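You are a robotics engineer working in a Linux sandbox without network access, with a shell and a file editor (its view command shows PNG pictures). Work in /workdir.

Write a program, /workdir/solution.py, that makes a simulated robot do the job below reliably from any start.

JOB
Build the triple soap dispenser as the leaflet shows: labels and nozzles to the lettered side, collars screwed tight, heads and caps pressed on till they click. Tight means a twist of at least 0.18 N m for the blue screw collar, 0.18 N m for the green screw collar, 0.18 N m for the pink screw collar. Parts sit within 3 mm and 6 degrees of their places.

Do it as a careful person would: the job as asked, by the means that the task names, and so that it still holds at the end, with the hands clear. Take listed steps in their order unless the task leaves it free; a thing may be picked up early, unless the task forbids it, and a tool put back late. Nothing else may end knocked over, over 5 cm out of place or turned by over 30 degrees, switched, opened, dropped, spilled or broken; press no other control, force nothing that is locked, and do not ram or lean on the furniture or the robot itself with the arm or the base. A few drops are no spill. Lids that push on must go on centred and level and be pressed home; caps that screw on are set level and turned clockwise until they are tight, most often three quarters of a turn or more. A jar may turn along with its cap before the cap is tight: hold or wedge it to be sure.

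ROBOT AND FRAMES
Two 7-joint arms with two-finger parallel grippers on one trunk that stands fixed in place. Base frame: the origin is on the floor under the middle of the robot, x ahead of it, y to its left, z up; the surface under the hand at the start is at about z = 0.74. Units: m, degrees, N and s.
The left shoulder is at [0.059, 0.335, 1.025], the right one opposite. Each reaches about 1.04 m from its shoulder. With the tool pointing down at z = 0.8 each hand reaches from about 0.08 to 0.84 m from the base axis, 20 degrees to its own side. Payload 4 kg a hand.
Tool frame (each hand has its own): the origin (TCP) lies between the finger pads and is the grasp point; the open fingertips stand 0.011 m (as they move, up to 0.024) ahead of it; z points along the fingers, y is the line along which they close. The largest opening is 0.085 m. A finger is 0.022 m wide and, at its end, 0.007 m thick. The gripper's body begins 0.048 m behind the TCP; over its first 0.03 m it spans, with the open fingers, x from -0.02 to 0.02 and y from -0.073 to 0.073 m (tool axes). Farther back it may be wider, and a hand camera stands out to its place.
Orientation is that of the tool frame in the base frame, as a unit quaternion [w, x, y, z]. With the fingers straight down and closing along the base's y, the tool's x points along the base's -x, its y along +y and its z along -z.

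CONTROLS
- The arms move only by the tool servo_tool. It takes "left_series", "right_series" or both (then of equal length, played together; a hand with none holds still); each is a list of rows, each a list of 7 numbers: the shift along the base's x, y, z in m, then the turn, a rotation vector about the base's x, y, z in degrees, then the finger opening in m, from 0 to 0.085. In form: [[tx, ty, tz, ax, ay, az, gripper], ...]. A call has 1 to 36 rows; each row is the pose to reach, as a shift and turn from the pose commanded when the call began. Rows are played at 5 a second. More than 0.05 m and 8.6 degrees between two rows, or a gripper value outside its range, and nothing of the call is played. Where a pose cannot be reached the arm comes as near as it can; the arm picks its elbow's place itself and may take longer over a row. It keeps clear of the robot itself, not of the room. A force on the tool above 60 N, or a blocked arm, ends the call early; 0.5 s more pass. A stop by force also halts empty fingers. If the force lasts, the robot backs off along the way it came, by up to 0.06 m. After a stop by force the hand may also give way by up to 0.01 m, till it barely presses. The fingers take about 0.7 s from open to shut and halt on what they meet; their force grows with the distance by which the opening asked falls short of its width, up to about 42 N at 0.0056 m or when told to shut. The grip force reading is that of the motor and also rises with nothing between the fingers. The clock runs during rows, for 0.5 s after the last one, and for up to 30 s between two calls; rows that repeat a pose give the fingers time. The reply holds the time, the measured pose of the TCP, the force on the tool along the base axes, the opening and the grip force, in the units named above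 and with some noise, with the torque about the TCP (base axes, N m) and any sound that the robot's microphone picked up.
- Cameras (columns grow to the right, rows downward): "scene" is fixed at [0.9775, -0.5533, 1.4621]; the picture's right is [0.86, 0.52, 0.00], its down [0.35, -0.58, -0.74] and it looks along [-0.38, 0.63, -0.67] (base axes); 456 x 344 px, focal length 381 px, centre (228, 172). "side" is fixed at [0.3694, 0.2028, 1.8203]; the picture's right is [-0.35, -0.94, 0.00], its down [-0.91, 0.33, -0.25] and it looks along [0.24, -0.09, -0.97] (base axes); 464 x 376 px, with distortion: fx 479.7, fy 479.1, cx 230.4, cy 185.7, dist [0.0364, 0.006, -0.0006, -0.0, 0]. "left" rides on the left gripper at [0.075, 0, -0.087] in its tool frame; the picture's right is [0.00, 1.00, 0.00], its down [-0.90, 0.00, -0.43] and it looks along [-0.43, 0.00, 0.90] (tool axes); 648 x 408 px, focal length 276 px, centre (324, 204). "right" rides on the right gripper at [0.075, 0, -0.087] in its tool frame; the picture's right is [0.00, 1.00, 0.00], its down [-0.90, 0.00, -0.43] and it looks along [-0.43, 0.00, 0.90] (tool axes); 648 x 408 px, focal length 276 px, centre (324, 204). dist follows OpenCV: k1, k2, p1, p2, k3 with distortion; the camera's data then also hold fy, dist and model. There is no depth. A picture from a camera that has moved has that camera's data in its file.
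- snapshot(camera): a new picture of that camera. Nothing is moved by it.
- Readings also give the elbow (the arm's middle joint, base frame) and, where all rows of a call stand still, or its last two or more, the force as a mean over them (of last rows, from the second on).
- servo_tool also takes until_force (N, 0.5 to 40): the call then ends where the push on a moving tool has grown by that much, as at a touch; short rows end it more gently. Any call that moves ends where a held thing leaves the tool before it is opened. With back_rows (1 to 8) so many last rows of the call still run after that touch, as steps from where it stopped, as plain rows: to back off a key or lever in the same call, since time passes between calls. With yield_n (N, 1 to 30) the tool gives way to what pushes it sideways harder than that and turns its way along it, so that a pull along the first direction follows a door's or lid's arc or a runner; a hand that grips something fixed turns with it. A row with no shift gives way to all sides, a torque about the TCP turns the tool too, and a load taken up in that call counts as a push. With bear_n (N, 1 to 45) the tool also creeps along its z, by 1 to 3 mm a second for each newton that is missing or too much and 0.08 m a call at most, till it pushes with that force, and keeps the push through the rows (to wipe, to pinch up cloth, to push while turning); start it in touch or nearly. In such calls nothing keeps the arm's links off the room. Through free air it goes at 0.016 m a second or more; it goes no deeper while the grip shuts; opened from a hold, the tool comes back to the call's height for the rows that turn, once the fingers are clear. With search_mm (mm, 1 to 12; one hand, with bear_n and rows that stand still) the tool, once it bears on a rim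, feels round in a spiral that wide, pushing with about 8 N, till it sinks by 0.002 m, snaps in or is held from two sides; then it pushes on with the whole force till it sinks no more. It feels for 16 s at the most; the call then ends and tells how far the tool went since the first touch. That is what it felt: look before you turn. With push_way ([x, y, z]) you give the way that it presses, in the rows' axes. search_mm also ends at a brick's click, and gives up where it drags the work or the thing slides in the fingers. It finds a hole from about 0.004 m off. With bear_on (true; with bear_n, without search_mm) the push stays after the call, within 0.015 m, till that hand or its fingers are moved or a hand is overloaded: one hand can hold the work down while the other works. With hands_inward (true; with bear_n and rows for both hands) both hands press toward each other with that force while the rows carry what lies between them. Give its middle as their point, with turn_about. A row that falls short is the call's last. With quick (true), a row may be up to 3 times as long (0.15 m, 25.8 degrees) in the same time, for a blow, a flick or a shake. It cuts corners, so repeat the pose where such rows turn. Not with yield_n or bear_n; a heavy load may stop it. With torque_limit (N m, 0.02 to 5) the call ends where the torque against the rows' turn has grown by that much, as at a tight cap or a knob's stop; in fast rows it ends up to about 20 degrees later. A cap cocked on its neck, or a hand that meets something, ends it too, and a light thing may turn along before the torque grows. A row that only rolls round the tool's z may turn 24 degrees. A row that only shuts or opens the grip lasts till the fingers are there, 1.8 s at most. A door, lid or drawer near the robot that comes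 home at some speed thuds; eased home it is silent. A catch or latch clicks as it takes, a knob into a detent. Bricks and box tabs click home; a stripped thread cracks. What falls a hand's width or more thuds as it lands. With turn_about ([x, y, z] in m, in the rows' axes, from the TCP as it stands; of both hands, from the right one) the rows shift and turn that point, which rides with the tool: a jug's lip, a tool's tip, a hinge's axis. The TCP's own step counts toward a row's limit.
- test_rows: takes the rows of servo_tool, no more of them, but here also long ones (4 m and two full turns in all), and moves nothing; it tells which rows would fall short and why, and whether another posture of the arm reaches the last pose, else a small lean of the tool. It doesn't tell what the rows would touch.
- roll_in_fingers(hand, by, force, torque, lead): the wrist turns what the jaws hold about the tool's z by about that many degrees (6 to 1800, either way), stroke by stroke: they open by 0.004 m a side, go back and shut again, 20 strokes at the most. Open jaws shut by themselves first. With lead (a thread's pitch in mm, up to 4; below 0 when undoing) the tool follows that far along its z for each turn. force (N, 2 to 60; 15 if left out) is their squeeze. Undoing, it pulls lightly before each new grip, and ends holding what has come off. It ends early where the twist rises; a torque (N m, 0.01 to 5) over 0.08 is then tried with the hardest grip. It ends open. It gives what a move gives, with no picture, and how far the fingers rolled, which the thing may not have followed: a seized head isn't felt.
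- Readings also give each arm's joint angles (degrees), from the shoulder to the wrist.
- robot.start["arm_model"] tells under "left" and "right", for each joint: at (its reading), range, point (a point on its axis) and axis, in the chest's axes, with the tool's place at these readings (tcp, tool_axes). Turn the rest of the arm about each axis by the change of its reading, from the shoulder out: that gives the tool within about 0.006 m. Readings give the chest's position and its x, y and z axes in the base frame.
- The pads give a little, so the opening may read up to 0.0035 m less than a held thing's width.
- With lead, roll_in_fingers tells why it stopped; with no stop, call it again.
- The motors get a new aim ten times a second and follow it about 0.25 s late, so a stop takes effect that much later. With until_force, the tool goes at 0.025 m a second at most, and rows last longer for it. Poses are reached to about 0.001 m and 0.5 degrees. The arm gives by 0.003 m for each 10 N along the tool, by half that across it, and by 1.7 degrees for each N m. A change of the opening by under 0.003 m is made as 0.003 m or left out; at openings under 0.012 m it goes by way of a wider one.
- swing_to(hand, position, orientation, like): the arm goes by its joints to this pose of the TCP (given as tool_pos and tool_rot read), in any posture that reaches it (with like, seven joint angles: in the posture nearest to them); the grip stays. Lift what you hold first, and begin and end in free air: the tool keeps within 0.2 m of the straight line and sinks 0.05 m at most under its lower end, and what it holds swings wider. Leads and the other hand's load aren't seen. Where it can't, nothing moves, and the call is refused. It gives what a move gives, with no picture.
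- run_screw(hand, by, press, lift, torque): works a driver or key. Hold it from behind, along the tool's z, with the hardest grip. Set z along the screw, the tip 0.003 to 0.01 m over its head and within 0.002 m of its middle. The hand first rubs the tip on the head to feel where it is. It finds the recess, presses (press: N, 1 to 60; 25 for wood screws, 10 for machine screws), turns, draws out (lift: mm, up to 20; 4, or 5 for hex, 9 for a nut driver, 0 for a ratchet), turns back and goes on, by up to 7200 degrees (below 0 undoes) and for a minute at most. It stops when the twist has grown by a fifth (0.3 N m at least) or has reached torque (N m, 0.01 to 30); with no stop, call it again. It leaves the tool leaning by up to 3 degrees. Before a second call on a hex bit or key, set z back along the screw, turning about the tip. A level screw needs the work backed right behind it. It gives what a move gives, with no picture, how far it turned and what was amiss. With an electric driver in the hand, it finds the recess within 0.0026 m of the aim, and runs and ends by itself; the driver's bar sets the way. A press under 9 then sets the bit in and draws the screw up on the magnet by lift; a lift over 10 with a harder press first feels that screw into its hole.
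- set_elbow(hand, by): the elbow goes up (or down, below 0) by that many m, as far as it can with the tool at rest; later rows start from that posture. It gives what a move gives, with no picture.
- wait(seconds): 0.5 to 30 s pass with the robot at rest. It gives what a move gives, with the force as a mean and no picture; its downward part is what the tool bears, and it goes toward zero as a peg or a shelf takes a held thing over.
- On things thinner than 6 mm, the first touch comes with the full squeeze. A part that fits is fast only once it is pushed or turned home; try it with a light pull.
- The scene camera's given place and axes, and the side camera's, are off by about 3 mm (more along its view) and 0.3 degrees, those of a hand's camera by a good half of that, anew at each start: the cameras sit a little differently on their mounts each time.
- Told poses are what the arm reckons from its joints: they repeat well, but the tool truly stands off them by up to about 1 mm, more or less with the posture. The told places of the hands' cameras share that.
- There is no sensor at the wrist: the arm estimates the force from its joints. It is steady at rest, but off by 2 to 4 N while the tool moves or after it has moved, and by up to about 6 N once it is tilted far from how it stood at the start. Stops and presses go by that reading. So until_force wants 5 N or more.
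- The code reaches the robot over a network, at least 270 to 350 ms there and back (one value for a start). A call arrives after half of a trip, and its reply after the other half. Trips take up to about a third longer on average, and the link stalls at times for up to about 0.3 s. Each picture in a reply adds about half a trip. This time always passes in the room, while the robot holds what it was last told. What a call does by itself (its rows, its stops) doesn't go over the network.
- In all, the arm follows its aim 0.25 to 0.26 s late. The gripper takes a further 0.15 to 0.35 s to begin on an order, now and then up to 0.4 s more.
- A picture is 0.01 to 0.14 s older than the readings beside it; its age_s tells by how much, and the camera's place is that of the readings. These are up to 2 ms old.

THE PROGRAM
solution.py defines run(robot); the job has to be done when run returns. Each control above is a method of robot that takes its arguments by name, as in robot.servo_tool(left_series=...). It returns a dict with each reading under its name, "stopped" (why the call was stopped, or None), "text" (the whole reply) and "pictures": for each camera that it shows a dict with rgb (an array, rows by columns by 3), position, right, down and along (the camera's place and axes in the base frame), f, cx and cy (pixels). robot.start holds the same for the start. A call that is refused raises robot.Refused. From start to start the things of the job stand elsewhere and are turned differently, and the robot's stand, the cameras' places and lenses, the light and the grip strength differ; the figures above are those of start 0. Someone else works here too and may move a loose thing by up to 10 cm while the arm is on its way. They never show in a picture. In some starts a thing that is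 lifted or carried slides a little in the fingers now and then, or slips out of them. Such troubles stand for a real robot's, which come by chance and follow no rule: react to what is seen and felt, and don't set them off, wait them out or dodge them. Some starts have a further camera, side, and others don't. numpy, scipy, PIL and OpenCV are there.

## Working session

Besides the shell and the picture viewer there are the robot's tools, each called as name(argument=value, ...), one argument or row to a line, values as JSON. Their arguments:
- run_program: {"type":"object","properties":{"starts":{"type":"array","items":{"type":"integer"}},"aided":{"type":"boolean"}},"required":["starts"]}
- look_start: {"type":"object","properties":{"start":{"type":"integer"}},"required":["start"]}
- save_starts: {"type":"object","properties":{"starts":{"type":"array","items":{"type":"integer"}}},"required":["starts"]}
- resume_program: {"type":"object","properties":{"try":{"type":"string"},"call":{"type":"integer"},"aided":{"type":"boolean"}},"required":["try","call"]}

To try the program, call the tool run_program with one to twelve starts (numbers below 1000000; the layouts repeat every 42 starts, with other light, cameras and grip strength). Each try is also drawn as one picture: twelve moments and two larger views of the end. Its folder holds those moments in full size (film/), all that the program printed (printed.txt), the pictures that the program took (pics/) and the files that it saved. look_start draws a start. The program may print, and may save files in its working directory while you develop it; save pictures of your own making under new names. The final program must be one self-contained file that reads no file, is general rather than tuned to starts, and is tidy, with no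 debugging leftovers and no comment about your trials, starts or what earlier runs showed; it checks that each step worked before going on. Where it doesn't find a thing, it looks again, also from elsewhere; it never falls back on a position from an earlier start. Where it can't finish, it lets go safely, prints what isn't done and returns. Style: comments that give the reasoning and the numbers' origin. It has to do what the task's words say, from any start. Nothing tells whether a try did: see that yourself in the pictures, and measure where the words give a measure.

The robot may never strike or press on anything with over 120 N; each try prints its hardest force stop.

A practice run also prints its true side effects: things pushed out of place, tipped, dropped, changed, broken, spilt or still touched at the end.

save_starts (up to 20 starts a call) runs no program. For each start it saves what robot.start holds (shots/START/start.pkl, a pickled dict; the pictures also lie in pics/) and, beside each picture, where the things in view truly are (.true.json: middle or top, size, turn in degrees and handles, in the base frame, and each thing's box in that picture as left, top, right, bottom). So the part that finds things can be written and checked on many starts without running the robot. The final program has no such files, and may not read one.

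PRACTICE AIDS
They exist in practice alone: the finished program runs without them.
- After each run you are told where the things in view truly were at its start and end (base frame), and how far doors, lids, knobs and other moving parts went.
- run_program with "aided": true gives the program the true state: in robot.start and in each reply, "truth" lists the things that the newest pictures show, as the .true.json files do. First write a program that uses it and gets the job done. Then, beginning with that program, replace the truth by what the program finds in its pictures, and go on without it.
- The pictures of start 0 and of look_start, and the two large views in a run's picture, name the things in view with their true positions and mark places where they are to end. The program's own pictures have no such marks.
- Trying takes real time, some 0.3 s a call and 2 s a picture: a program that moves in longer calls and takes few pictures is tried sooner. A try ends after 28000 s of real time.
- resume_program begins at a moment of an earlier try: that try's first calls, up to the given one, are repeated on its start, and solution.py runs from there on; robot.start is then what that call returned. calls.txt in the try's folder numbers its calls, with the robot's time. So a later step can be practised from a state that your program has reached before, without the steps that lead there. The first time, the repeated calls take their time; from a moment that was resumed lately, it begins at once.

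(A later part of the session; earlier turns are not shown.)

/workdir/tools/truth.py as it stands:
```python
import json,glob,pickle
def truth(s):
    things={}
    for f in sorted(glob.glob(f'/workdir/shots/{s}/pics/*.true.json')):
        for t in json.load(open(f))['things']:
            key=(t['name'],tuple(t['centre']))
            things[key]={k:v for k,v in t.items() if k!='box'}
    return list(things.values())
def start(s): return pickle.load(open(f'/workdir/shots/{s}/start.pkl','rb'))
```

```bash
cd /workdir && cat src/j_*.py; cat dev/trace.py dev/droptest.py tools/build.sh tools/odd.py
```

```text
# ------------------------------------------------------------------------------------------------
# The job
# ------------------------------------------------------------------------------------------------

class Step:
    """One part to fit: its foot goes to `x` and `z` in the stand's frame, centred on the `host`
    below it if there is one. It may first meet something `entry` higher, and rests up to `proud`
    higher until it is pressed. All in mm, as felt with the parts."""

    def __init__(self, kind, colour, x, z, entry, proud=0.0, host=None):
        self.kind, self.colour, self.host = kind, colour, host
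        self.x, self.z, self.entry, self.proud = x / 1e3, z / 1e3, entry / 1e3, proud / 1e3
        self.plan = None        # by which a part was put in


STEPS = ([Step(BOTTLE, colour, x, 8, 22) for colour, x in zip(COLOURS, POCKETS)]
         + [Step(YOKE, "slate", 0, 93.5, 27)]
         + [Step(CAP, "black", x, 101.5, 12, proud=1.7) for x in POSTS]
         + [Step(INSERT, "white", x, 42.5, 78, host=BOTTLE) for x in POCKETS]
         + [Step(COLLAR, colour, x, 113.8, 49, host=BOTTLE) for colour, x in zip(COLOURS, POCKETS)]
         + [Step(HEAD, colour, x, 152, 11, proud=1.2, host=INSERT) for colour, x in zip(COLOURS, POCKETS)])

# Where to try next when a part lands on a rim, in mm along the tool's level x and y. The fits leave
# 0.7 mm of play or more, and depth along the camera's view (x) is seen worst.
RETRIES = ((0, 0), (0, 0), (0.8, 0), (-0.8, 0), (0, 0.8), (0, -0.8), (1.6, 0.6), (-1.6, -0.6), (1.6, -0.6), (-1.6, 0.6))
PITCH = 0.003       # of the collar's thread, which is two turns long
TIGHT = 0.3         # N m; the job asks for 0.18, and the fingers slip at 0.5 or more
ATTEMPTS = 12       # for each step; turning a fallen part the right way up takes up to three of them
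DETOUR = {0: 0, 20: 2, 55: 12, 82: 6, 90: 6, 180: 12}      # the cost of putting a part aside at this lean


class Job:
    def __init__(self, robot):
        self.robot, self.bench = robot, Bench(robot)
        self.upset = False      # whether the hands have yet to come clear after a setback
        self.in_hand = None     # the plan by which the load goes into its place, while that holds good

    def host_of(self, step):
        pocket = carry(self.bench.stand.pose, (step.x, 0, 0))
        return min((part for part in self.bench.fitted if part.kind is step.host),
                   key=lambda part: length(part.pose[:2, 3] - pocket[:2]))

    def place_of(self, step):
        place = self.bench.stand.pose @ frame((step.x, 0, step.z))
        if step.host:
            place[:2, 3] = self.host_of(step).pose[:2, 3]
        return place

    def carry_out(self, step):
        for _ in range(ATTEMPTS):
            try:
                if self.upset:
                    self.recover()
                if not step.plan:
                    self.bring(step)
                if step.plan:
                    return self.secure(step)
            except (Setback, self.robot.Refused) as why:
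                print(f"Setback: {why}")
                self.upset = True
        raise Stuck("it went wrong too often")

    def bring(self, step):
        """Brings a part to its place, or else one move nearer to that."""
        bench = self.bench
        arm = next((arm for arm in bench.arms if arm.load), None)
        if arm:
            held = [Plan(0, arm.load, arm, inverse(arm.grip), arm.opening)]
            plan = self.in_hand and arm.holds(arm.load.kind) and self.direct(step, held)
            plan, self.in_hand = plan or self.aside_at_once(held), plan
        else:
            for part in bench.missing():
                bench.find(part)
            bench.find_front(bench.stand)
            plan, direct = self.choose(step)
            self.take(plan)
            self.in_hand = plan if direct else None
        if self.in_hand:
            self.put(step, plan)
        else:
            self.set_down(plan)

    def recover(self):
        """Ends with the hands above the parts, holding nothing but a load that is still there."""
        bench = self.bench
        for arm in bench.arms:
            arm.call("wait", seconds=1.0)       # fingers that have lost their load take 0.7 s to shut
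            if arm.load and arm.width < 0.003:
                bench.lose(arm.load, arm.pose[:3, 3])
                arm.load = None
            elif not arm.load and arm.opening == 0 and arm.width > 0.003:
                arm.set_fingers(arm.width + 0.008)
            if not arm.load:
                bench.withdraw(arm)
        self.upset = False

    # -- choosing --------------------------------------------------------------------------------

    def takings(self, part, lean=0, cloud=None, thorough=False):
        """The ways to take a part so that it can be brought to this lean. Odd holds are tried only if
        the usual ones are poor."""
        arms, cloud = self.bench.arms, self.bench.cloud(part) if cloud is None else cloud
        usual = standing_holds(part.kind) if (part.stands and not lean) or part.kind.flats else fallen_holds(part, lean)
        plans = takings(arms, part, usual, cloud)
        if thorough and not part.kind.flats and all(plan.cost > 9 for plan in plans):
            plans += takings(arms, part, fallen_holds(part, lean, cramped=True), cloud)
        return plans

    def direct(self, step, plans):
        """The best of the plans that leads into the step's place, turned any way that looks the same."""
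        ends = [self.place_of(step) @ upright(0, 0, 0, yaw) for yaw in range(0, 360, step.kind.period or 15)]
        return plans and best_plan(plans, lambda hold: ends, self.bench.cloud(plans[0].part), step.entry + 0.04)

    def open_spots(self, part, count=5):
        """Places on the table with the most room round them, near where both arms reach best, and
        far enough from its edges for a round part to roll a little."""
        xy = Ground((0.3, -0.45, 0.75, 0.45), 0.02).xy.reshape(-1, 2)
        xy = xy[self.bench.room.holds(xy, part.kind.size + 0.04)]
        room = KDTree(self.bench.cloud(part)[:, :2]).query(xy)[0] - part.kind.size
        worth = np.where(room > 0.005, np.minimum(room, 0.08) - 0.15 * np.linalg.norm(xy - (0.5, 0), axis=1), -np.inf)
        spots = []
        while len(spots) < count and worth.max(initial=-np.inf) > -np.inf:
            spots.append(xy[worth.argmax()])
            worth[np.linalg.norm(xy - spots[-1], axis=1) < 0.1] = -np.inf
        return spots

    def aside(self, plans, lean, wanted=lambda end: True):
        """The best of the plans that leads to an open spot, with the part at this lean."""
        if not plans:
            return None
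        part, spots = plans[0].part, self.open_spots(plans[0].part)
        plan = best_plan(plans, lambda hold: [resting(part.kind, hold, lean, xy, yaw) for xy in spots for yaw in range(0, 360, 30)],
                         self.bench.cloud(part), 0.06, wanted)
        if plan:
            plan.cost += DETOUR[lean]
        return plan

    def aside_at_once(self, plans):
        plan = cheapest(self.aside(plans, lean) for lean in plans[0].part.kind.rests)
        if not plan:
            raise Stuck(f"there is no room to put the {plans[0].part.name} down")
        return plan

    def onward(self, step, part):
        """The best way to put the part aside such that the next grip gets it further."""
        known, best = {}, None

        def helps(end):
            there, lean = part.at(end), lean_of(end)
            key = (*np.round(there.middle[:2], 2), *np.round(end[:2, 2], 1), round(yaw_of(end) / 20) if part.kind.period else 0)
            if key not in known:
                plans = self.takings(there, 90 if lean > 135 else 0, self.bench.cloud(part))
                known[key] = bool(plans and (self.direct(step, plans) if part.stands or part.kind is INSERT else True))
            return known[key]

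        for lean in part.kind.rests:
            if not best or best.cost > DETOUR[lean] + 3:
                best = cheapest([best, self.aside(self.takings(part, lean, thorough=True), lean, helps if part.stands or lean > 45 else lambda end: True)])
        return best

    def choose(self, step):
        """A plan, and whether it leads into the step's place. Where no one grip suits both ends, or the
        part has fallen over, it leads to an open spot; where no grip reaches, it makes room."""
        bench = self.bench
        parts = [part for part in bench.loose if (part.kind, part.colour) == (step.kind, step.colour)]
        if step.kind is BOTTLE and parts[0].stands:
            bench.find_front(parts[0])
        plan = cheapest(self.direct(step, self.takings(part)) for part in parts if part.stands or part.kind is INSERT)
        if plan:
            return plan, True
        plan = cheapest(self.onward(step, part) for part in parts)
        for other in sorted(bench.loose, key=lambda other: length(other.middle - parts[0].middle))[1:4]:
            if not plan and not other.racked and length(other.middle - parts[0].middle) < other.kind.size + 0.1:
                plan = cheapest(self.aside(self.takings(other, lean), lean) for lean in other.kind.rests)
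        if not plan:
            raise Stuck(f"no grip reaches the {parts[0].name}")
        return plan, False

    # -- taking and setting down -----------------------------------------------------------------

    def take(self, plan):
        bench, arm, part, kind = self.bench, plan.arm, plan.part, plan.part.kind
        log("TAKE", part.name, arm.side, "cost", round(plan.cost, 1), "tilt", round(tool_tilt(part.pose @ plan.hold)), round(tool_tilt(plan.end @ plan.hold)), "lean", round(lean_of(part.pose)), round(lean_of(plan.end)), "roll", round(arm.roll(part.pose @ plan.hold)), round(arm.roll(plan.end @ plan.hold)))
        arm.opening = plan.opening
        bench.travel(arm, shifted(part.pose @ plan.hold, z=0.1))
        for height, reach in ((0.035, 0.005), (0.0, 0.003)):
            view = arm.look()
            bench.take_stock(view)
            if bench.missing():
                raise Setback(f"the {bench.missing()[0].name} is not where it was")
            bench.insist_on(part, [view], reach)
            for other in bench.loose:
                if height and other is not part and length(other.middle - part.middle) < 0.13:
                    bench.refit(other, [view])
            if clearance(part.pose @ plan.hold, plan.opening, bench.cloud(part)) < 0.001:
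                raise Setback(f"there is less room round the {part.name} than it seemed")
            arm.descend(arm.above(part.pose @ plan.hold, height), within=0.002 if height else 0.001)
        arm.set_fingers(0)
        if not arm.holds(kind):
            arm.shunned.append(arm.pose)
            bench.lose(part)
            raise Setback(f"the fingers did not close on the {part.name}")
        arm.load, part.racked = part, False
        arm.grip = arm.seat = squared(inverse(arm.pose) @ part.pose, kind)

    def let_go(self, arm):
        part, arm.load = arm.load, None
        arm.set_fingers(part.kind.width + 0.008)

    def set_down(self, plan):
        """It may settle or roll as it is let go, so it is then looked for anew."""
        bench, arm, tool = self.bench, plan.arm, plan.end @ inverse(plan.arm.grip)
        bench.travel(arm, shifted(tool, z=0.03), low=True)
        arm.descend(shifted(tool, z=0.02))
        arm.feel_to(shifted(tool, z=-0.001), force=7, step=0.005)
        log("SET DOWN", round((arm.pose[2, 3] - tool[2, 3]) * 1e3, 1))
        self.let_go(arm)
        bench.lose(plan.part, carry(plan.end, plan.part.kind.middle))
        arm.move(arm.pose @ frame((0, 0, -0.025)), step=0.01, within=0.006)
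        bench.withdraw(arm)

    # -- fitting ---------------------------------------------------------------------------------

    def measure_place(self, step, views, reach):
        self.bench.measure_build(views, reach)
        if step.host:
            self.bench.refit(self.host_of(step), views, 0.002)

    def put(self, step, plan):
        """Sets the load into its place, presses it home if it snaps, and lets go."""
        bench, arm, part = self.bench, plan.arm, plan.part
        spin = upright(0, 0, 0, yaw_of(plan.end) - yaw_of(self.place_of(step)))

        def seated(above=0.0):
            return shifted(self.place_of(step) @ spin @ inverse(arm.grip), z=above)

        bench.travel(arm, seated(step.entry + 0.035), low=True)
        views = [arm.look()]
        bench.measure_load(arm, views[-1])
        self.measure_place(step, views, 0.005)
        if part.kind in (BOTTLE, YOKE):     # they hide their own place
            outline = np.array([(x, y, 0.001) for x in np.linspace(-1, 1, 7) * part.kind.shape.radius * 0.7 for y in (-0.024, 0, 0.024)])
            views += bench.look_at(carry(self.place_of(step) @ frame((0, 0, step.entry + 0.002)), outline))
            bench.measure_load(arm, views[-1])
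            self.measure_place(step, views, 0.003)
            bench.travel(arm, seated(step.entry + 0.035), low=True)
        arm.clicked = False
        for x, y in RETRIES:
            if arm.pose[2, 3] > seated(step.entry + 0.016)[2, 3]:
                arm.descend(seated(step.entry + 0.012))
            views = views[-2:] + [arm.look()]
            bench.measure_load(arm, views[-1])
            self.measure_place(step, views, 0.002)
            aim = shifted(seated(), *(turn((0, 0, tool_yaw(arm.pose))) @ (x / 1e3, y / 1e3, 0)))
            arm.move(shifted(aim, z=step.entry + 0.004), step=0.01, within=0.0004)
            log("aim", np.round((arm.pose[:3, 3] - aim[:3, 3])[:2] * 1e3, 1), np.round(turn_between(aim, arm.pose), 1))
            touched = arm.feel_to(shifted(aim, z=-0.008), force=8, step=0.004)
            left = arm.pose[2, 3] - aim[2, 3] - step.proud
            log("TOUCH", touched, round(left * 1e3, 1), np.round((arm.pose[:3, 3] - aim[:3, 3])[:2] * 1e3, 1), arm.readings[arm.side + "_wrist_force"])
            if not arm.holds(part.kind):
                raise Setback(f"the {part.name} has slipped in the fingers")
            # A rim stops a part 5.5 mm short or more. An insert slides home once its cone is in the neck.
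            if left < (0.03 if part.kind is INSERT else 0.0035):
                break
            arm.rise(aim[2, 3] + step.entry + 0.008)
        else:
            self.in_hand = None
            arm.shunned.append(arm.pose)
            raise Setback(f"the {part.name} does not go in")
        for force in (16, 26) if step.proud else ():        # at 30 N it slides in the fingers
            arm.press(force)
        self.let_go(arm)
        part.pose, step.plan = self.place_of(step) @ spin, plan
        bench.loose.remove(part)
        bench.fitted.append(part)

    def check_fitted(self, step):
        """Sees that the part has stayed in its place. The yoke hardly shows against the stand, but was
        felt to go down over pins and necks, which it cannot leave."""
        bench, arm, part = self.bench, step.plan.arm, step.plan.part
        bench.withdraw(arm)
        view = arm.look()
        bench.measure_build([view], 0.002)
        if part.kind is not YOKE and not bench.refit(part, [view], 0.003) and not bench.refit(part, bench.look_round(part.middle, 0.02), 0.003):
            bench.fitted.remove(part)
            bench.loose.append(part)
            bench.lose(part)
            step.plan = None
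            raise Setback(f"the {part.name} has not stayed in its place")
        log("FITTED", part.name, np.round((part.pose - self.place_of(step))[:2, 3] * 1e3, 1), round(wrap(yaw_of(part.pose) - yaw_of(self.place_of(step)), part.kind.period or 1), 1), arm.clicked)

    def secure(self, step):
        self.check_fitted(step)
        if step.proud and not step.plan.arm.clicked:
            self.press_on_top(step.plan)
            self.check_fitted(step)
        if step.kind is COLLAR:
            self.screw(step.plan.part)

    def press_on_top(self, plan):
        """With the shut fingertips, the lowest edge of them over the part's axis."""
        arm, part = plan.arm, plan.part
        axes = (plan.end @ plan.hold)[:3, :3]
        edge = 0.011 * np.sign(axes[2, 0]) if abs(axes[2, 0]) > 0.1 else 0.0
        tool = frame(carry(part.pose, (0, 0, part.kind.shape.height)), axes) @ frame((edge, 0, -fingertips(0)))
        arm.opening = 0.0
        self.bench.travel(arm, shifted(tool, z=0.03))
        arm.descend(shifted(tool, z=0.008))
        arm.feel_to(shifted(tool, z=-0.005), force=6, step=0.004)
        for force in (20, 32, 45, 45):
            arm.press(force)
        if not arm.clicked:
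            raise Setback(f"the {part.name} has not clicked")

    def stroke_for(self, collar):
        """The arm and the holds, 8 degrees apart, of the best clockwise stroke round the collar. Far
        from the shoulder only a tilted tool reaches, and only over part of the circle."""
        cloud = nearby(self.bench.cloud(collar), carry(collar.pose, (0, 0, 0)))
        low, best = shifted(collar.pose, z=-2 * PITCH), (-math.inf, None, None)
        for arm, tilt in itertools.product(self.bench.arms, (0, 10, -10, 20, -20, 30, -30)):
            start = arm.bearing(collar.pose[:3, 3]) - yaw_of(collar.pose) + arm.sign * 160 + 144
            holds = [tool_on(COLLAR, start - 8 * k, tilt) for k in range(37)]
            free = [arm.reaches(low @ hold) and arm.reaches(shifted(low @ hold, z=0.07)) and arm.stretch(low @ hold) > 0.32
                    and clearance(low @ hold, COLLAR.width + 0.002, cloud) > 0.0008 for hold in holds]
            for first, count in itertools.product(range(37), range(8, 26)):
                if first + count <= 37 and all(free[first:first + count]):
                    worth = count - abs(tilt) / 2.5 - abs(first + count / 2 - 18) / 4 - 10 * abs(arm.stretch(low @ holds[first]) - 0.52)
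                    best = max(best, (worth, arm, holds[first:first + count]), key=lambda entry: entry[0])
        if not best[1]:
            raise Stuck(f"no grip can turn the {collar.name}")
        return best[1:]

    def screw(self, collar):
        bench = self.bench
        arm, holds = self.stroke_for(collar)
        log("SCREW", arm.side, len(holds), "tilt", round(180 - lean_of(holds[0])), "roll", round(arm.roll(collar.pose @ holds[0])))
        arm.opening = COLLAR.width + 0.008
        bench.travel(arm, shifted(collar.pose @ holds[0], z=0.07))
        view = arm.look()
        bench.measure_build([view], 0.004)
        bench.refit(collar, [view], 0.002)
        turned, idle = 0.0, 0.0
        arm.descend(collar.pose @ holds[0])
        while turned < 1100:
            arm.set_fingers(0)
            if not arm.holds(COLLAR):
                raise Setback(f"the fingers did not close on the {collar.name}")
            # The tool follows the lead with half a millimetre of push; the last two holds are kept for tightening.
            poses = [shifted(collar.pose @ hold, z=-0.0005 - PITCH * 8 * k / 360) for k, hold in enumerate(holds[:-2])]
            stopped = arm.play(poses[1:] + poses[-1:], torque_limit=TIGHT)["stopped"]
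            angle = wrap(tool_yaw(poses[0]) - tool_yaw(arm.pose) - 150) + 150
            steps = 0
            while (stopped or arm.twist - idle > 0.15) and arm.twist - idle < 1.5 * TIGHT and steps < 8:
                arm.play([nudge(np.array([0, 0, 0, 0, 0, -3.0]), collar.pose[:3, 3]) @ arm.pose] * 2)
                steps += 1
            loaded = arm.twist
            arm.set_fingers(COLLAR.width + 0.008)
            idle, turned = arm.twist, turned + angle
            collar.pose = shifted(collar.pose, z=-PITCH * angle / 360)
            log("stroke", round(turned), bool(stopped), steps, loaded, idle, round((arm.pose[2, 3] - poses[0][2, 3]) * 1e3, 1), arm.readings[arm.side + "_elbow"][1])
            if loaded - idle >= TIGHT:
                return bench.withdraw(arm)
            arm.move(shifted(arm.pose, z=0.004), shifted(collar.pose @ holds[0], z=0.004), collar.pose @ holds[0], within=0.001)
        raise Setback(f"the {collar.name} does not get tight")


def run(robot):
    job, steps = Job(robot), list(STEPS)
    try:
        job.bench.survey()
        while steps:
            job.carry_out(steps[0])
            steps.pop(0)
    except (Setback, Stuck, robot.Refused) as why:
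        print(f"Not done: the last {len(steps)} steps, because {why}")
    for arm in job.bench.arms:
        arm.park()
import pickle, sys, time, traceback
_T={'log':open('log.txt','w'),'n':0,'job':None,'pics':open('views.pkl','wb')}
def log(*a):
    j=_T['job']; t=j.bench.arms[0].readings.get('time_s',0) if j else 0
    _T['log'].write(f"{t:6.0f} "+' '.join(map(str,a))+'\n'); _T['log'].flush()
_print=print
def print(*a):
    log('PRINT',*a)
    if 'Not done' in a[0]: _print(*a)
_init=Job.__init__
def _newinit(self,robot):
    _init(self,robot); _T['job']=self
Job.__init__=_newinit
def _look(self):
    self.call('wait',seconds=0.5); r=self.robot.snapshot(camera=self.side); p=r['pictures'][self.side]
    self.view=View(p,self); b=_T['job'].bench
    f=sys._getframe(1); tag=f.f_code.co_name
    d={k:v for k,v in p.items() if k!='rgb'}
    d.update(png=cv2.imencode('.png',np.asarray(p['rgb']))[1].tobytes(),tool=self.pose,side=self.side,width=self.width,tag=tag,n=_T['n'],mount=self.mount.copy(),truth=r.get('truth'),
             load=(self.load.name,self.load.colour,self.grip.copy()) if self.load else None,
             parts=[(q.name,q.colour,q.pose.copy(),q in b.fitted) for q in b.standing()])
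    pickle.dump(d,_T['pics']); _T['pics'].flush()
    extra=''
    if self.load and r.get('truth'):
        K=self.load.kind; key={BOTTLE:'bottle',YOKE:'yoke p',CAP:'lock',INSERT:'insert',COLLAR:'collar',HEAD:'head'}[K]
        c=carry(self.pose@self.grip,(0,-0.012*(K is HEAD),K.shape.height/2))
        ts=[t for t in r['truth'] if key in t['name']]
        if ts:
            t=min(ts,key=lambda t:length(c-t['centre']))
            extra=f"true-held {np.round((t['centre']-c)@self.pose[:3,:3]*1e3,1)} tilt {t['tilt']} yaw {wrap(t['yaw']-yaw_of(self.pose@self.grip),K.period) if K.period else 0:.0f}"
    log('#',_T['n'],self.side,tag,extra); _T['n']+=1
    return self.view
Arm.look=_look
_call=Arm.call
def _newcall(self,control,**a):
    r=_call(self,control,**a)
    odd=[l[:150] for l in r['text'].split('\n') if l and not l.startswith(('left_','right_','chest','time','left joints','right joints'))]
    if odd and not('until_force' in a and len(odd)==1 and 'heard' not in odd[0] and 'changed by as much' in odd[0]): log('  reply',control,[k for k in a if 'series' not in k],odd)
    j=r.get(self.side+'_joint angles'); e=r.get(self.side+'_elbow')
    if j and (j[1]<-5 or e[1]>.58): log('  posture',self.side,j,e)
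    return r
Arm.call=_newcall
_run=run
def run(robot):
    t0=time.process_time()
    try: _run(robot)
    except Exception as e: log(traceback.format_exc()); _print('CRASH',repr(e))
    log('END cpu',round(time.process_time()-t0))
    _print('t',_T['job'].bench.arms[0].readings['time_s'],'fitted',len(_T['job'].bench.fitted)-1)
def run(robot):
    job=Job(robot); b=job.bench; b.survey()
    rng=np.random.default_rng(int(b.stand.pose[0,3]*1e6)); cols=list(rng.permutation(COLOURS))
    def pick(kind,col=None): return next(p for p in b.loose if p.kind is kind and p.pose is not None and col in (None,p.colour))
    todo=[(pick(CAP),'lock'),(pick(COLLAR,cols[0]),cols[0]+' screw'),(pick(HEAD,cols[1]),cols[1]+' pump head'),(pick(INSERT),'insert'),(pick(YOKE),'yoke p'),(pick(BOTTLE,cols[2]),cols[2]+' disp')]
    for part,key in todo:
      for rep in range(3):
        try:
            opts=[w for s in job.open_spots(part) for w in job.ways(part,s,any_turn=True)[:1]]
            if not opts: break
            plan=opts[rng.integers(len(opts))]; arm=plan.arm
            job.take(part,plan)
            goal=job.above(plan.goal@plan.hold,plan.goal)
            if part.kind is YOKE: goal=arm.pose
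            b.travel(arm,goal)
            if part.kind in (CAP,COLLAR,HEAD): arm.move(shifted(arm.facing(goal[:3,3],arm.roll(goal),rng.uniform(-40,40)),z=-0.0))
            elif part.kind is BOTTLE: arm.move(arm.facing(goal[:3,3],arm.roll(goal),rng.uniform(-15,15)))
            at=arm.pose[:3,3].copy(); job.let_go(arm); arm.set_fingers(0.06); arm.call('wait',seconds=2)
        except Setback as e:
            log('PRINT',e); at=arm.pose[:3,3].copy()
            if arm.load: job.let_go(arm)
        part.lose(frame(at)); job.withdraw(arm)
        tr=[t for t in robot.snapshot(camera='scene')['truth']+robot.snapshot(camera=arm.side)['truth'] if key in t['name'] and not any(length(np.array(t['centre'][:2])-q.pose[:2,3])<0.008 for q in b.standing() if q.kind is part.kind)]
        if not tr: log('CASE',part.name,'gone'); break
        t=min(tr,key=lambda t:length(np.array(t['centre'][:2])-at[:2])); c=np.array(t['centre'])
        log('CASE',part.name,_T['n'],t['centre'],t['tilt'],t['yaw'],'from',np.round(at,3))
        if c[2]<0.73: break
        a0=rng.uniform(0,360); cloud=b.cloud()
        for k in range(3):
            best=None
            for a in b.arms:
                for da in (0,20,-20,40,-40):
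                    for roll in range(45,280,30):
                        tool=a.facing((0.5,0,0.93),roll); tool=a.facing(c*(1,1,0)+(0,0,0.93),roll)
                        cam=(tool@a.mount)[:3,3]; tool=shifted(tool,*(c+0.13*heading(a0+120*k+da)-cam)[:2])
                        if not a.reaches(tool) or not b.is_clear(a,tool,cloud,0.012): continue
                        w=a.view.from_tool(tool); px=w.project(c[None])[0][0]
                        if not w.shows(c+np.array([(0,0,0),(.03,0,0),(-.03,0,0),(0,.03,0),(0,-.03,0)]),[],margin=30).all(): continue
                        cost=abs(da)/20+(a is not arm)*3+abs(a.roll(tool)-a.roll(a.pose))/100
                        if best is None or cost<best[0]: best=(cost,a,tool)
            if best:
                try: b.travel(best[1],best[2]); best[1].look()
                except Setback as e: log('PRINT',e)
        if t['tilt']<3 and part.kind is not YOKE and c[2]<0.8 and abs(t['foot_top_z'][0]-TABLE)<0.003:
            if part.kind in (CAP,COLLAR,HEAD,BOTTLE) and b.spot(part,[arm.view],(*(c[:2]-.05),*(c[:2]+.05))): continue
        break
    log('END')
#!/bin/bash
# usage: build.sh [extra files appended]
cd /workdir
python3 - "$@" <<'PY'
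import sys,glob
parts=[open(f).read().strip('\n') for f in sorted(glob.glob('src/*.py'))+sys.argv[1:]]
open('solution.py','w').write('\n\n\n'.join(parts)+'\n')
PY
python3 -m py_compile solution.py
import sys,re,glob
# compact list of unusual events; one line per TAKE
for f in sorted(glob.glob(f'/workdir/runs/{sys.argv[1]}/log.txt')):
    print('==',f.split('/')[-2]); take=''; ev=[]; seen=False
    def flush():
        global ev
        if ev: print(re.sub(' +',' ',take).replace('TAKE ','').replace('cost','c').split(' roll')[0],'|',' '.join(ev)[:330])
        ev=[]
    for l in open(f):
        l=l.rstrip()
        if ' TAKE ' in l: flush(); take=l; seen=False; continue
        if 'PRINT' in l and 'left the tool' not in l: ev.append('['+l.split('PRINT ')[1].replace('Setback: ','')[:60]+']')
        if 'NOT SEEN' in l and 'yoke' not in take: ev.append('NOTSEEN')
        if 'NO SNAP' in l: ev.append('NOSNAP')
        if 'Error' in l: ev.append(l[:80])
        if '  reply' in l:
            if 'left the tool' in l: ev.append('DROP@'+l.split()[0]+('(thud)' if 'thud' in l else ''))
            elif 'heard: snap' not in l and 'torque_limit' not in l and 'bear_n' not in l: ev.append(re.sub(' +',' ',l)[:150])
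        m=re.search(r'# (\d+) .*true-held \[([^\]]*)\] tilt (\d+) yaw (-?\d+)',l)
        if m and not seen:
            v=[float(x) for x in m.group(2).split()]
            if max(map(abs,v))>2.9 or int(m.group(3))>2 or abs(int(m.group(4)))>3: ev.append(f'#{m.group(1)}{v}t{m.group(3)}y{m.group(4)}'.replace(' ','')); seen=True
        m=re.search(r'TOUCH \w+ (-?[\d.]+)',l)
        if m and abs(float(m.group(1)))>1.9: ev.append('T'+m.group(1))
    flush()
```

```bash
cd /workdir && export OMP_NUM_THREADS=1 OPENBLAS_NUM_THREADS=1 && cat tools/t_find.py tools/lib.py && tools/build.sh dev/trace.py && timeout 500 python3 tools/t_find.py 0 7 23 2>&1 | tail -40
```

```text
exec(open('/workdir/tools/lib.py').read())
VERB[0]=int(os.environ.get('V',0))
for s in map(int,sys.argv[1:]):
    V,arms,T=survey(s); SV=[v for v in V if v.tag=='survey']; t0=time.time()
    room=Room(SV)
    parts=[Part(c+' bottle',BOTTLE,None,c) for c in COLOURS]+[Part('rack',RACK,None,'wood'),Part('stand',STAND,None,'slate'),Part('yoke',YOKE,None,'slate')]+[Part(c+' collar',COLLAR,None,c) for c in COLOURS]+[Part(c+' head',HEAD,None,c) for c in COLOURS]+[Part(f'cap{k}',CAP,None,'black') for k in(0,1)]
    known=[]; out=[]
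    for p in parts:
        if locate(p,SV,known,room,room.area): known.append(p)
        else: out.append('MISSING '+p.name)
    for a in arms.values(): calibrate(a,[v for v in SV if v.arm is a],known)
    t1=time.time()
    for p in known:
        p.front=p.kind not in(BOTTLE,STAND) or read_front(p,SV,known)
    for p in known:
        t=min((q for q in T.values() if q.kind is p.kind and (q.colour in(None,p.colour))),key=lambda q:length(q.pose[:2,3]-p.pose[:2,3]))
        e=length(t.pose[:2,3]-p.pose[:2,3])*1e3; y=wrap(yaw_of(p.pose)-yaw_of(t.pose),p.kind.period if p.front else p.kind.outline_period) if p.kind.period else 0
        out.append(f'{e:.1f}'+'?'*(not p.front) if e<4 and abs(y)<6 else f'BAD {p.name} {e:.1f}/{y:.0f}')
    print(s,round(room.front,3),round(room.right,3),len(room.cloud),' '.join(out),round(t1-t0,1),flush=True)
import sys,time,glob,pickle,os; sys.path.insert(0,'/workdir/tools')
from truth import *
from mont import *
VERB=[0]
def log(*a):
    if VERB[0]: print('    ',*a)
for f in sorted(glob.glob('/workdir/src/*.py'))+['/workdir/dev/truthworld.py']: exec(compile(open(f).read(),f,'exec'))
NOMINAL=frame((0.075,0,-0.087),turn((-20,-20,88.33)))
class FakeArm:
    def __init__(s): s.mount=NOMINAL.copy(); s.load=None
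def mkview(p,arms):
    a=arms.setdefault(p['side'],FakeArm()); a.pose=p['tool']; a.width=p['width']; v=View(p,a); v.raw=p['rgb']; v.side=p['side']; v.tag=p.get('tag'); return v
def survey(s):
    d=pickle.load(open(glob.glob(f'/workdir/runs/018_start{s}/survey.pkl')[0],'rb')); arms={}
    V=[mkview(p,arms) for p in d['pics'] if p['side']!='scene']
    return V,arms,parts_from_truth(truth(s))
SS=[0,5,7,10,14,19,23,24,29,33,37,41]
def overlay(v,parts,focus=None,half=None,zoom=3,others=None,reach=0.002):
    im=np.uint8(np.clip(v.rgb*165,0,255))[...,::-1]
    if focus is None: x0=y0=0; x1,y1=v.size
    else:
        c=v.project(np.array([focus]))[0][0]; x0,y0=int(c[0]-half),int(c[1]-half); x1,y1=x0+2*half,y0+2*half
    M=np.array([[zoom,0,-x0*zoom+(zoom-1)/2],[0,zoom,-y0*zoom+(zoom-1)/2]],float)
    out=cv2.warpAffine(np.ascontiguousarray(im),M,(int((x1-x0)*zoom),int((y1-y0)*zoom)),flags=cv2.INTER_CUBIC)
    for p in parts:
        e=Edges(p,v,reach,parts if others is None else others)
        if len(e.off)==0: continue
        px=v.project(e.points)[0]@M[:,:2].T+M[:,2]
        for q,o,w in zip(px,e.off,e.weight):
            cv2.circle(out,(int(q[0]*16),int(q[1]*16)),20,(0,255,0) if abs(o)<1 and w>.3 else (0,255,255) if w<=.3 else (0,0,255),-1,cv2.LINE_AA,4)
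    return out
KINDS={'bottle':BOTTLE,'yoke':YOKE,'cap':CAP,'insert':INSERT,'collar':COLLAR,'head':HEAD,'stand':STAND,'rack':RACK,'rest':TRESTLE}
def kind_of(n): return KINDS[n.split()[-1]]
def load_run(path):
    out=[]; f=open(glob.glob('/workdir/runs/'+path+'/views.pkl')[0],'rb')
    while True:
        try: out.append(pickle.load(f))
        except Exception: return out
def view_of(d):
    a=FakeArm(); a.mount=d['mount'] if d['mount'][0,3]>0.05 else NOMINAL@d['mount']; a.pose=d['tool']; a.width=d['width']
    if d['load']: a.load=Part(d['load'][0],kind_of(d['load'][0]),None,d['load'][1]); a.grip=d['load'][2]
    p=dict(d); p['rgb']=cv2.imdecode(np.frombuffer(d['png'],np.uint8),1); v=View(p,a); v.raw=p['rgb']; v.n=d['n']; v.tag=d['tag']; v.side=d['side']; v.truth=d['truth']
    v.parts=[Part(n,kind_of(n),pose,c) for n,c,pose,f in d['parts']]; v.fitted=[q for q,e in zip(v.parts,d['parts']) if e[3]]
    return v
0 0.435 -0.615 5712 1.4 2.0? 0.8? 0.8 0.8 0.8 0.7 0.7 0.2 0.7 1.0 0.3 1.7 1.6 10.7
7 0.385 -0.7 5371 0.6 0.6? 0.9? 0.2 0.3? 0.8 1.3 1.6 0.6 0.6 1.7 1.5 0.6 1.2 11.1
23 0.23 -0.615 7972 1.6 BAD green bottle 1.5/9 2.1? 3.9 1.9? 1.0 BAD blue collar 6.4/0 3.9 1.2 BAD blue head 4.9/-0 BAD green head 4.3/-2 BAD pink head 4.3/-1 3.7 2.1 11.0
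```

run_program(
  starts=[4,49,56,59,65,72,112,113],
  aided=true,
)

```text
start 4: the program ran to its end; ended at 805 s after 397 calls; force stops 0; side effects: none; picture: runs/024_start4/film.png
truly, at the start (base frame, m): dispenser stand middle [0.609, -0.014, 0.796], turned -86.0 degrees; blue dispenser bottle middle [0.703, 0.092, 0.796], turned 4.0 degrees; pump insert middle [0.628, -0.252, 0.812], turned -115.0 degrees; green dispenser bottle middle [0.667, 0.412, 0.796], turned 69.0 degrees; pump insert middle [0.608, -0.297, 0.812], turned -115.0 degrees; pink dispenser bottle middle [0.78, 0.213, 0.796], turned 129.0 degrees; pump insert middle [0.587, -0.342, 0.812], turned -115.0 degrees; yoke plate middle [0.507, 0.266, 0.758], turned -96.0 degrees; blue screw collar middle [0.463, -0.161, 0.749], turned -127.0 degrees; blue pump head middle [0.534, -0.455, 0.75], turned 96.0 degrees; green screw collar middle [0.796, -0.121, 0.749], turned 177.0 degrees; green pump head middle [0.729, -0.105, 0.75], turned -118.0 degrees; pink screw collar middle [0.828, -0.231, 0.749], turned -151.0 degrees; pink pump head middle [0.43, -0.048, 0.75], turned -79.0 degrees; lock cap middle [0.432, 0.266, 0.749], turned 38.0 degrees; lock cap middle [0.443, 0.052, 0.749], turned -125.0 degrees
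truly, at the end (base frame, m): dispenser stand middle [0.609, -0.014, 0.796], turned -86.0 degrees; blue dispenser bottle middle [0.604, 0.053, 0.804], turned -86.0 degrees; pump insert middle [0.628, -0.252, 0.812], turned -115.0 degrees; green dispenser bottle middle [0.626, 0.214, 0.764], turned -151.0 degrees; pump insert middle [0.608, -0.297, 0.812], turned -115.0 degrees; pink dispenser bottle middle [0.721, 0.11, 0.796], turned 121.0 degrees; pump insert middle [0.587, -0.342, 0.812], turned -115.0 degrees; yoke plate middle [0.507, 0.266, 0.758], turned -96.0 degrees; blue screw collar middle [0.463, -0.161, 0.749], turned -127.0 degrees; blue pump head middle [0.534, -0.455, 0.75], turned 96.0 degrees; green screw collar middle [0.796, -0.121, 0.749], turned 177.0 degrees; green pump head middle [0.729, -0.105, 0.75], turned -118.0 degrees; pink screw collar middle [0.828, -0.231, 0.749], turned -151.0 degrees; pink pump head middle [0.43, -0.048, 0.75], turned -79.0 degrees; lock cap middle [0.432, 0.266, 0.749], turned 38.0 degrees; lock cap middle [0.443, 0.052, 0.749], turned -125.0 degrees
Not done: the last 14 steps, because it went wrong too often
t 804.6 fitted 1

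start 49: the program ran to its end; ended at 1295 s after 657 calls; force stops 0; side effects: none; picture: runs/024_start49/film.png
truly, at the start (base frame, m): dispenser stand middle [0.613, 0.018, 0.796], turned 90.0 degrees; blue dispenser bottle middle [0.72, 0.068, 0.796], turned -11.0 degrees; pump insert middle [0.643, -0.222, 0.812], turned -92.0 degrees; green dispenser bottle middle [0.675, 0.246, 0.796], turned 161.0 degrees; pump insert middle [0.642, -0.272, 0.812], turned -92.0 degrees; pink dispenser bottle middle [0.78, -0.036, 0.796], turned 77.0 degrees; pump insert middle [0.64, -0.322, 0.812], turned -92.0 degrees; yoke plate middle [0.562, 0.326, 0.758], turned -85.0 degrees; blue screw collar middle [0.474, 0.036, 0.749], turned 12.0 degrees; blue pump head middle [0.485, -0.475, 0.75], turned -76.0 degrees; green screw collar middle [0.552, -0.18, 0.749], turned -97.0 degrees; green pump head middle [0.694, -0.013, 0.75], turned -171.0 degrees; pink screw collar middle [0.704, -0.117, 0.749], turned -84.0 degrees; pink pump head middle [0.506, -0.063, 0.75], turned -111.0 degrees; lock cap middle [0.42, 0.017, 0.749], turned 107.0 degrees; lock cap middle [0.649, 0.351, 0.749], turned 85.0 degrees
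truly, at the end (base frame, m): dispenser stand middle [0.613, 0.018, 0.796], turned 90.0 degrees; blue dispenser bottle middle [0.614, -0.05, 0.804], turned 90.0 degrees; pump insert middle [0.614, -0.05, 0.843], turned -77.0 degrees; green dispenser bottle middle [0.613, 0.018, 0.804], turned 89.0 degrees; pump insert middle [0.614, 0.018, 0.843], turned -76.0 degrees; pink dispenser bottle middle [0.614, 0.085, 0.804], turned 89.0 degrees; pump insert middle [0.614, 0.085, 0.843], turned -60.0 degrees; yoke plate middle [0.614, 0.018, 0.838], turned -90.0 degrees; blue screw collar middle [0.614, -0.05, 0.857], turned -13.0 degrees; blue pump head middle [0.626, -0.049, 0.902], turned 92.0 degrees; green screw collar middle [0.613, 0.018, 0.857], turned -98.0 degrees; green pump head middle [0.625, 0.018, 0.902], turned 90.0 degrees; pink screw collar middle [0.614, 0.085, 0.857], turned -156.0 degrees; pink pump head middle [0.626, 0.085, 0.902], turned 91.0 degrees; lock cap middle [0.613, -0.096, 0.851], turned 78.0 degrees; lock cap middle [0.614, 0.132, 0.851], turned 63.0 degrees
t 1294.8 fitted 15

start 56: the program ran to its end; ended at 1398 s after 690 calls; force stops 0; side effects: none; picture: runs/024_start56/film.png
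truly, at the start (base frame, m): dispenser stand middle [0.737, 0.169, 0.796], turned 91.0 degrees; blue dispenser bottle middle [0.513, 0.349, 0.796], turned 77.0 degrees; pump insert middle [0.725, -0.104, 0.812], turned -88.0 degrees; green dispenser bottle middle [0.507, 0.21, 0.796], turned -97.0 degrees; pump insert middle [0.726, -0.154, 0.812], turned -88.0 degrees; pink dispenser bottle middle [0.555, 0.506, 0.796], turned 165.0 degrees; pump insert middle [0.727, -0.204, 0.812], turned -88.0 degrees; yoke plate middle [0.635, 0.3, 0.758], turned -86.0 degrees; blue screw collar middle [0.808, -0.118, 0.749], turned 167.0 degrees; blue pump head middle [0.853, -0.207, 0.75], turned 83.0 degrees; green screw collar middle [0.639, -0.202, 0.749], turned -22.0 degrees; green pump head middle [0.558, -0.219, 0.75], turned 83.0 degrees; pink screw collar middle [0.557, -0.079, 0.749], turned -76.0 degrees; pink pump head middle [0.636, 0.077, 0.75], turned 92.0 degrees; lock cap middle [0.562, 0.127, 0.749], turned -96.0 degrees; lock cap middle [0.721, 0.45, 0.749], turned -126.0 degrees
truly, at the end (base frame, m): dispenser stand middle [0.737, 0.169, 0.796], turned 91.0 degrees; blue dispenser bottle middle [0.738, 0.101, 0.804], turned 90.0 degrees; pump insert middle [0.738, 0.101, 0.843], turned -76.0 degrees; green dispenser bottle middle [0.737, 0.168, 0.804], turned 91.0 degrees; pump insert middle [0.737, 0.168, 0.843], turned -59.0 degrees; pink dispenser bottle middle [0.737, 0.236, 0.804], turned 91.0 degrees; pump insert middle [0.737, 0.237, 0.843], turned -60.0 degrees; yoke plate middle [0.738, 0.168, 0.838], turned -89.0 degrees; blue screw collar middle [0.738, 0.101, 0.857], turned -175.0 degrees; blue pump head middle [0.75, 0.101, 0.902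], turned 90.0 degrees; green screw collar middle [0.737, 0.168, 0.857], turned 2.0 degrees; green pump head middle [0.749, 0.168, 0.902], turned 91.0 degrees; pink screw collar middle [0.737, 0.236, 0.857], turned -56.0 degrees; pink pump head middle [0.749, 0.236, 0.902], turned 91.0 degrees; lock cap middle [0.738, 0.055, 0.851], turned -91.0 degrees; lock cap middle [0.736, 0.283, 0.851], turned -140.0 degrees
t 1397.8 fitted 15

start 59: the program ran to its end; ended at 1182 s after 585 calls; force stops 0; side effects: none; picture: runs/024_start59/film.png
truly, at the start (base frame, m): dispenser stand middle [0.54, -0.153, 0.796], turned 109.0 degrees; blue dispenser bottle middle [0.73, 0.207, 0.796], turned 20.0 degrees; pump insert middle [0.686, -0.387, 0.812], turned -79.0 degrees; green dispenser bottle middle [0.705, 0.12, 0.796], turned 172.0 degrees; pump insert middle [0.696, -0.436, 0.812], turned -79.0 degrees; pink dispenser bottle middle [0.455, 0.065, 0.796], turned -112.0 degrees; pump insert middle [0.706, -0.485, 0.812], turned -79.0 degrees; yoke plate middle [0.556, 0.213, 0.758], turned -95.0 degrees; blue screw collar middle [0.493, -0.548, 0.749], turned 64.0 degrees; blue pump head middle [0.427, -0.479, 0.75], turned 143.0 degrees; green screw collar middle [0.751, -0.277, 0.749], turned -79.0 degrees; green pump head middle [0.729, -0.173, 0.75], turned -144.0 degrees; pink screw collar middle [0.795, -0.109, 0.749], turned -148.0 degrees; pink pump head middle [0.814, -0.505, 0.75], turned 63.0 degrees; lock cap middle [0.659, -0.032, 0.749], turned 108.0 degrees; lock cap middle [0.724, 0.37, 0.749], turned -165.0 degrees
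truly, at the end (base frame, m): dispenser stand middle [0.54, -0.153, 0.796], turned 109.0 degrees; blue dispenser bottle middle [0.562, -0.218, 0.804], turned 108.0 degrees; pump insert middle [0.562, -0.218, 0.843], turned -58.0 degrees; green dispenser bottle middle [0.54, -0.154, 0.804], turned 107.0 degrees; pump insert middle [0.541, -0.154, 0.843], turned -62.0 degrees; pink dispenser bottle middle [0.519, -0.089, 0.804], turned 108.0 degrees; pump insert middle [0.519, -0.089, 0.843], turned -55.0 degrees; yoke plate middle [0.54, -0.153, 0.838], turned -72.0 degrees; blue screw collar middle [0.562, -0.218, 0.857], turned 87.0 degrees; green screw collar middle [0.54, -0.154, 0.857], turned -69.0 degrees; green pump head middle [0.552, -0.15, 0.902], turned 108.0 degrees; pink screw collar middle [0.519, -0.089, 0.857], turned -156.0 degrees; pink pump head middle [0.531, -0.086, 0.902], turned 106.0 degrees; lock cap middle [0.577, -0.261, 0.851], turned 97.0 degrees; lock cap middle [0.504, -0.045, 0.851], turned 153.0 degrees; yoke rest middle [0.556, 0.213, 0.747], turned -95.0 degrees
t 1182.1 fitted 15

start 65: the program ran to its end; ended at 1530 s after 744 calls; force stops 0; side effects: none; picture: runs/024_start65/film.png
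truly, at the start (base frame, m): dispenser stand middle [0.474, 0.097, 0.796], turned -93.0 degrees; blue dispenser bottle middle [0.515, 0.499, 0.796], turned 21.0 degrees; pump insert middle [0.461, -0.151, 0.812], turned -87.0 degrees; green dispenser bottle middle [0.612, 0.306, 0.796], turned 147.0 degrees; pump insert middle [0.463, -0.201, 0.812], turned -87.0 degrees; pink dispenser bottle middle [0.625, 0.102, 0.796], turned 84.0 degrees; pump insert middle [0.466, -0.251, 0.812], turned -87.0 degrees; yoke plate middle [0.427, 0.391, 0.758], turned -85.0 degrees; blue screw collar middle [0.297, -0.013, 0.749], turned 31.0 degrees; blue pump head middle [0.363, 0.0, 0.75], turned -106.0 degrees; green screw collar middle [0.468, -0.071, 0.749], turned 99.0 degrees; green pump head middle [0.289, -0.166, 0.75], turned -135.0 degrees; pink screw collar middle [0.354, -0.092, 0.749], turned 155.0 degrees; pink pump head middle [0.447, -0.356, 0.75], turned 174.0 degrees; lock cap middle [0.27, 0.112, 0.749], turned -21.0 degrees; lock cap middle [0.301, 0.328, 0.749], turned 30.0 degrees
truly, at the end (base frame, m): dispenser stand middle [0.476, 0.101, 0.796], turned -94.0 degrees; blue dispenser bottle middle [0.48, 0.169, 0.804], turned -95.0 degrees; pump insert middle [0.481, 0.169, 0.843], turned -65.0 degrees; green dispenser bottle middle [0.476, 0.101, 0.804], turned -94.0 degrees; pump insert middle [0.476, 0.101, 0.843], turned -65.0 degrees; pink dispenser bottle middle [0.472, 0.033, 0.804], turned -95.0 degrees; pump insert middle [0.471, 0.033, 0.843], turned -74.0 degrees; yoke plate middle [0.476, 0.101, 0.838], turned -94.0 degrees; blue screw collar middle [0.48, 0.169, 0.857], turned 59.0 degrees; blue pump head middle [0.468, 0.17, 0.902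], turned -93.0 degrees; green screw collar middle [0.476, 0.101, 0.857], turned 117.0 degrees; green pump head middle [0.464, 0.101, 0.902], turned -94.0 degrees; pink screw collar middle [0.472, 0.033, 0.857], turned 140.0 degrees; pink pump head middle [0.46, 0.034, 0.902], turned -93.0 degrees; lock cap middle [0.469, -0.013, 0.851], turned -61.0 degrees; lock cap middle [0.483, 0.215, 0.851], turned -2.0 degrees
t 1529.9 fitted 15

start 72: the program ran to its end; ended at 1418 s after 739 calls; force stops 0; side effects: none; picture: runs/024_start72/film.png
truly, at the start (base frame, m): dispenser stand middle [0.534, 0.041, 0.796], turned -26.0 degrees; blue dispenser bottle middle [0.658, 0.38, 0.796], turned 156.0 degrees; pump insert middle [0.718, -0.177, 0.812], turned -96.0 degrees; green dispenser bottle middle [0.564, 0.525, 0.796], turned -94.0 degrees; pump insert middle [0.712, -0.226, 0.812], turned -96.0 degrees; pink dispenser bottle middle [0.468, 0.489, 0.796], turned -56.0 degrees; pump insert middle [0.707, -0.276, 0.812], turned -96.0 degrees; yoke plate middle [0.548, 0.297, 0.758], turned -101.0 degrees; blue screw collar middle [0.742, 0.055, 0.749], turned -12.0 degrees; blue pump head middle [0.485, -0.12, 0.75], turned 92.0 degrees; green screw collar middle [0.802, -0.114, 0.749], turned 95.0 degrees; green pump head middle [0.624, -0.24, 0.75], turned 87.0 degrees; pink screw collar middle [0.668, 0.215, 0.749], turned -54.0 degrees; pink pump head middle [0.587, -0.316, 0.75], turned 78.0 degrees; lock cap middle [0.747, 0.131, 0.749], turned -57.0 degrees; lock cap middle [0.723, 0.258, 0.749], turned -125.0 degrees
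truly, at the end (base frame, m): dispenser stand middle [0.534, 0.041, 0.796], turned -26.0 degrees; blue dispenser bottle middle [0.473, 0.071, 0.804], turned -27.0 degrees; pump insert middle [0.473, 0.071, 0.843], turned -57.0 degrees; green dispenser bottle middle [0.534, 0.041, 0.804], turned -27.0 degrees; pump insert middle [0.534, 0.04, 0.843], turned -72.0 degrees; pink dispenser bottle middle [0.595, 0.011, 0.804], turned -27.0 degrees; pump insert middle [0.595, 0.011, 0.843], turned -71.0 degrees; yoke plate middle [0.535, 0.041, 0.838], turned 154.0 degrees; blue screw collar middle [0.473, 0.071, 0.857], turned -34.0 degrees; blue pump head middle [0.468, 0.06, 0.902], turned -25.0 degrees; green screw collar middle [0.534, 0.041, 0.857], turned 99.0 degrees; green pump head middle [0.529, 0.03, 0.902], turned -26.0 degrees; pink screw collar middle [0.595, 0.011, 0.857], turned -93.0 degrees; pink pump head middle [0.59, 0.0, 0.902], turned -25.0 degrees; lock cap middle [0.636, -0.009, 0.851], turned -69.0 degrees; lock cap middle [0.432, 0.091, 0.851], turned -150.0 degrees
t 1418.3 fitted 15

start 112: the program ran to its end; ended at 1131 s after 579 calls; force stops 0; side effects: none; picture: runs/024_start112/film.png
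truly, at the start (base frame, m): dispenser stand middle [0.453, 0.022, 0.796], turned -157.0 degrees; blue dispenser bottle middle [0.611, 0.277, 0.796], turned 101.0 degrees; pump insert middle [0.597, -0.234, 0.812], turned -88.0 degrees; green dispenser bottle middle [0.479, 0.44, 0.796], turned -8.0 degrees; pump insert middle [0.599, -0.283, 0.812], turned -88.0 degrees; pink dispenser bottle middle [0.558, 0.198, 0.796], turned -122.0 degrees; pump insert middle [0.6, -0.333, 0.812], turned -88.0 degrees; yoke plate middle [0.427, 0.266, 0.758], turned -84.0 degrees; blue screw collar middle [0.506, -0.22, 0.749], turned -50.0 degrees; blue pump head middle [0.457, -0.395, 0.75], turned 67.0 degrees; green screw collar middle [0.346, -0.292, 0.749], turned -86.0 degrees; green pump head middle [0.775, -0.369, 0.75], turned -28.0 degrees; pink screw collar middle [0.468, -0.115, 0.749], turned 149.0 degrees; pink pump head middle [0.436, -0.284, 0.75], turned 160.0 degrees; lock cap middle [0.532, 0.332, 0.749], turned 116.0 degrees; lock cap middle [0.64, 0.434, 0.749], turned -28.0 degrees
truly, at the end (base frame, m): dispenser stand middle [0.453, 0.022, 0.796], turned -157.0 degrees; blue dispenser bottle middle [0.516, 0.049, 0.804], turned -158.0 degrees; pump insert middle [0.516, 0.049, 0.843], turned -68.0 degrees; green dispenser bottle middle [0.454, 0.022, 0.804], turned -157.0 degrees; pump insert middle [0.454, 0.022, 0.843], turned -47.0 degrees; pink dispenser bottle middle [0.39, -0.004, 0.804], turned -159.0 degrees; pump insert middle [0.39, -0.004, 0.843], turned -50.0 degrees; yoke plate middle [0.453, 0.022, 0.838], turned -157.0 degrees; blue screw collar middle [0.516, 0.049, 0.857], turned -40.0 degrees; blue pump head middle [0.512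, 0.06, 0.902], turned -158.0 degrees; green screw collar middle [0.454, 0.022, 0.857], turned -73.0 degrees; green pump head middle [0.449, 0.033, 0.902], turned -158.0 degrees; pink screw collar middle [0.39, -0.004, 0.857], turned 145.0 degrees; pink pump head middle [0.386, 0.007, 0.902], turned -157.0 degrees; lock cap middle [0.558, 0.066, 0.851], turned 92.0 degrees; lock cap middle [0.348, -0.023, 0.851], turned -79.0 degrees
t 1131.0 fitted 15

start 113: the program ran to its end; ended at 1519 s after 761 calls; force stops 0; side effects: none; picture: runs/024_start113/film.png
truly, at the start (base frame, m): dispenser stand middle [0.668, 0.004, 0.796], turned 44.0 degrees; blue dispenser bottle middle [0.781, 0.213, 0.796], turned -177.0 degrees; pump insert middle [0.615, -0.294, 0.812], turned -114.0 degrees; green dispenser bottle middle [0.737, 0.425, 0.796], turned 169.0 degrees; pump insert middle [0.595, -0.34, 0.812], turned -114.0 degrees; pink dispenser bottle middle [0.481, 0.052, 0.796], turned 69.0 degrees; pump insert middle [0.575, -0.386, 0.812], turned -114.0 degrees; yoke plate middle [0.619, 0.302, 0.758], turned -78.0 degrees; blue screw collar middle [0.876, -0.291, 0.749], turned 87.0 degrees; blue pump head middle [0.63, -0.525, 0.75], turned -110.0 degrees; green screw collar middle [0.71, -0.207, 0.749], turned 68.0 degrees; green pump head middle [0.474, -0.28, 0.75], turned 38.0 degrees; pink screw collar middle [0.614, -0.158, 0.749], turned 17.0 degrees; pink pump head middle [0.407, -0.454, 0.75], turned 120.0 degrees; lock cap middle [0.514, 0.219, 0.749], turned 161.0 degrees; lock cap middle [0.724, 0.162, 0.749], turned 63.0 degrees
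truly, at the end (base frame, m): dispenser stand middle [0.669, 0.004, 0.796], turned 44.0 degrees; blue dispenser bottle middle [0.62, -0.044, 0.804], turned 44.0 degrees; pump insert middle [0.621, -0.044, 0.843], turned -91.0 degrees; green dispenser bottle middle [0.669, 0.004, 0.804], turned 44.0 degrees; pump insert middle [0.668, 0.004, 0.843], turned -56.0 degrees; pink dispenser bottle middle [0.718, 0.051, 0.804], turned 43.0 degrees; pump insert middle [0.718, 0.051, 0.843], turned -76.0 degrees; yoke plate middle [0.669, 0.003, 0.838], turned -136.0 degrees; blue screw collar middle [0.62, -0.044, 0.857], turned 106.0 degrees; blue pump head middle [0.629, -0.052, 0.902], turned 45.0 degrees; green screw collar middle [0.669, 0.004, 0.857], turned 54.0 degrees; green pump head middle [0.676, -0.006, 0.902], turned 39.0 degrees; pink screw collar middle [0.718, 0.051, 0.857], turned -11.0 degrees; pink pump head middle [0.726, 0.043, 0.902], turned 44.0 degrees; lock cap middle [0.75, 0.084, 0.851], turned 161.0 degrees; lock cap middle [0.587, -0.076, 0.851], turned 45.0 degrees
t 1518.6 fitted 15
```

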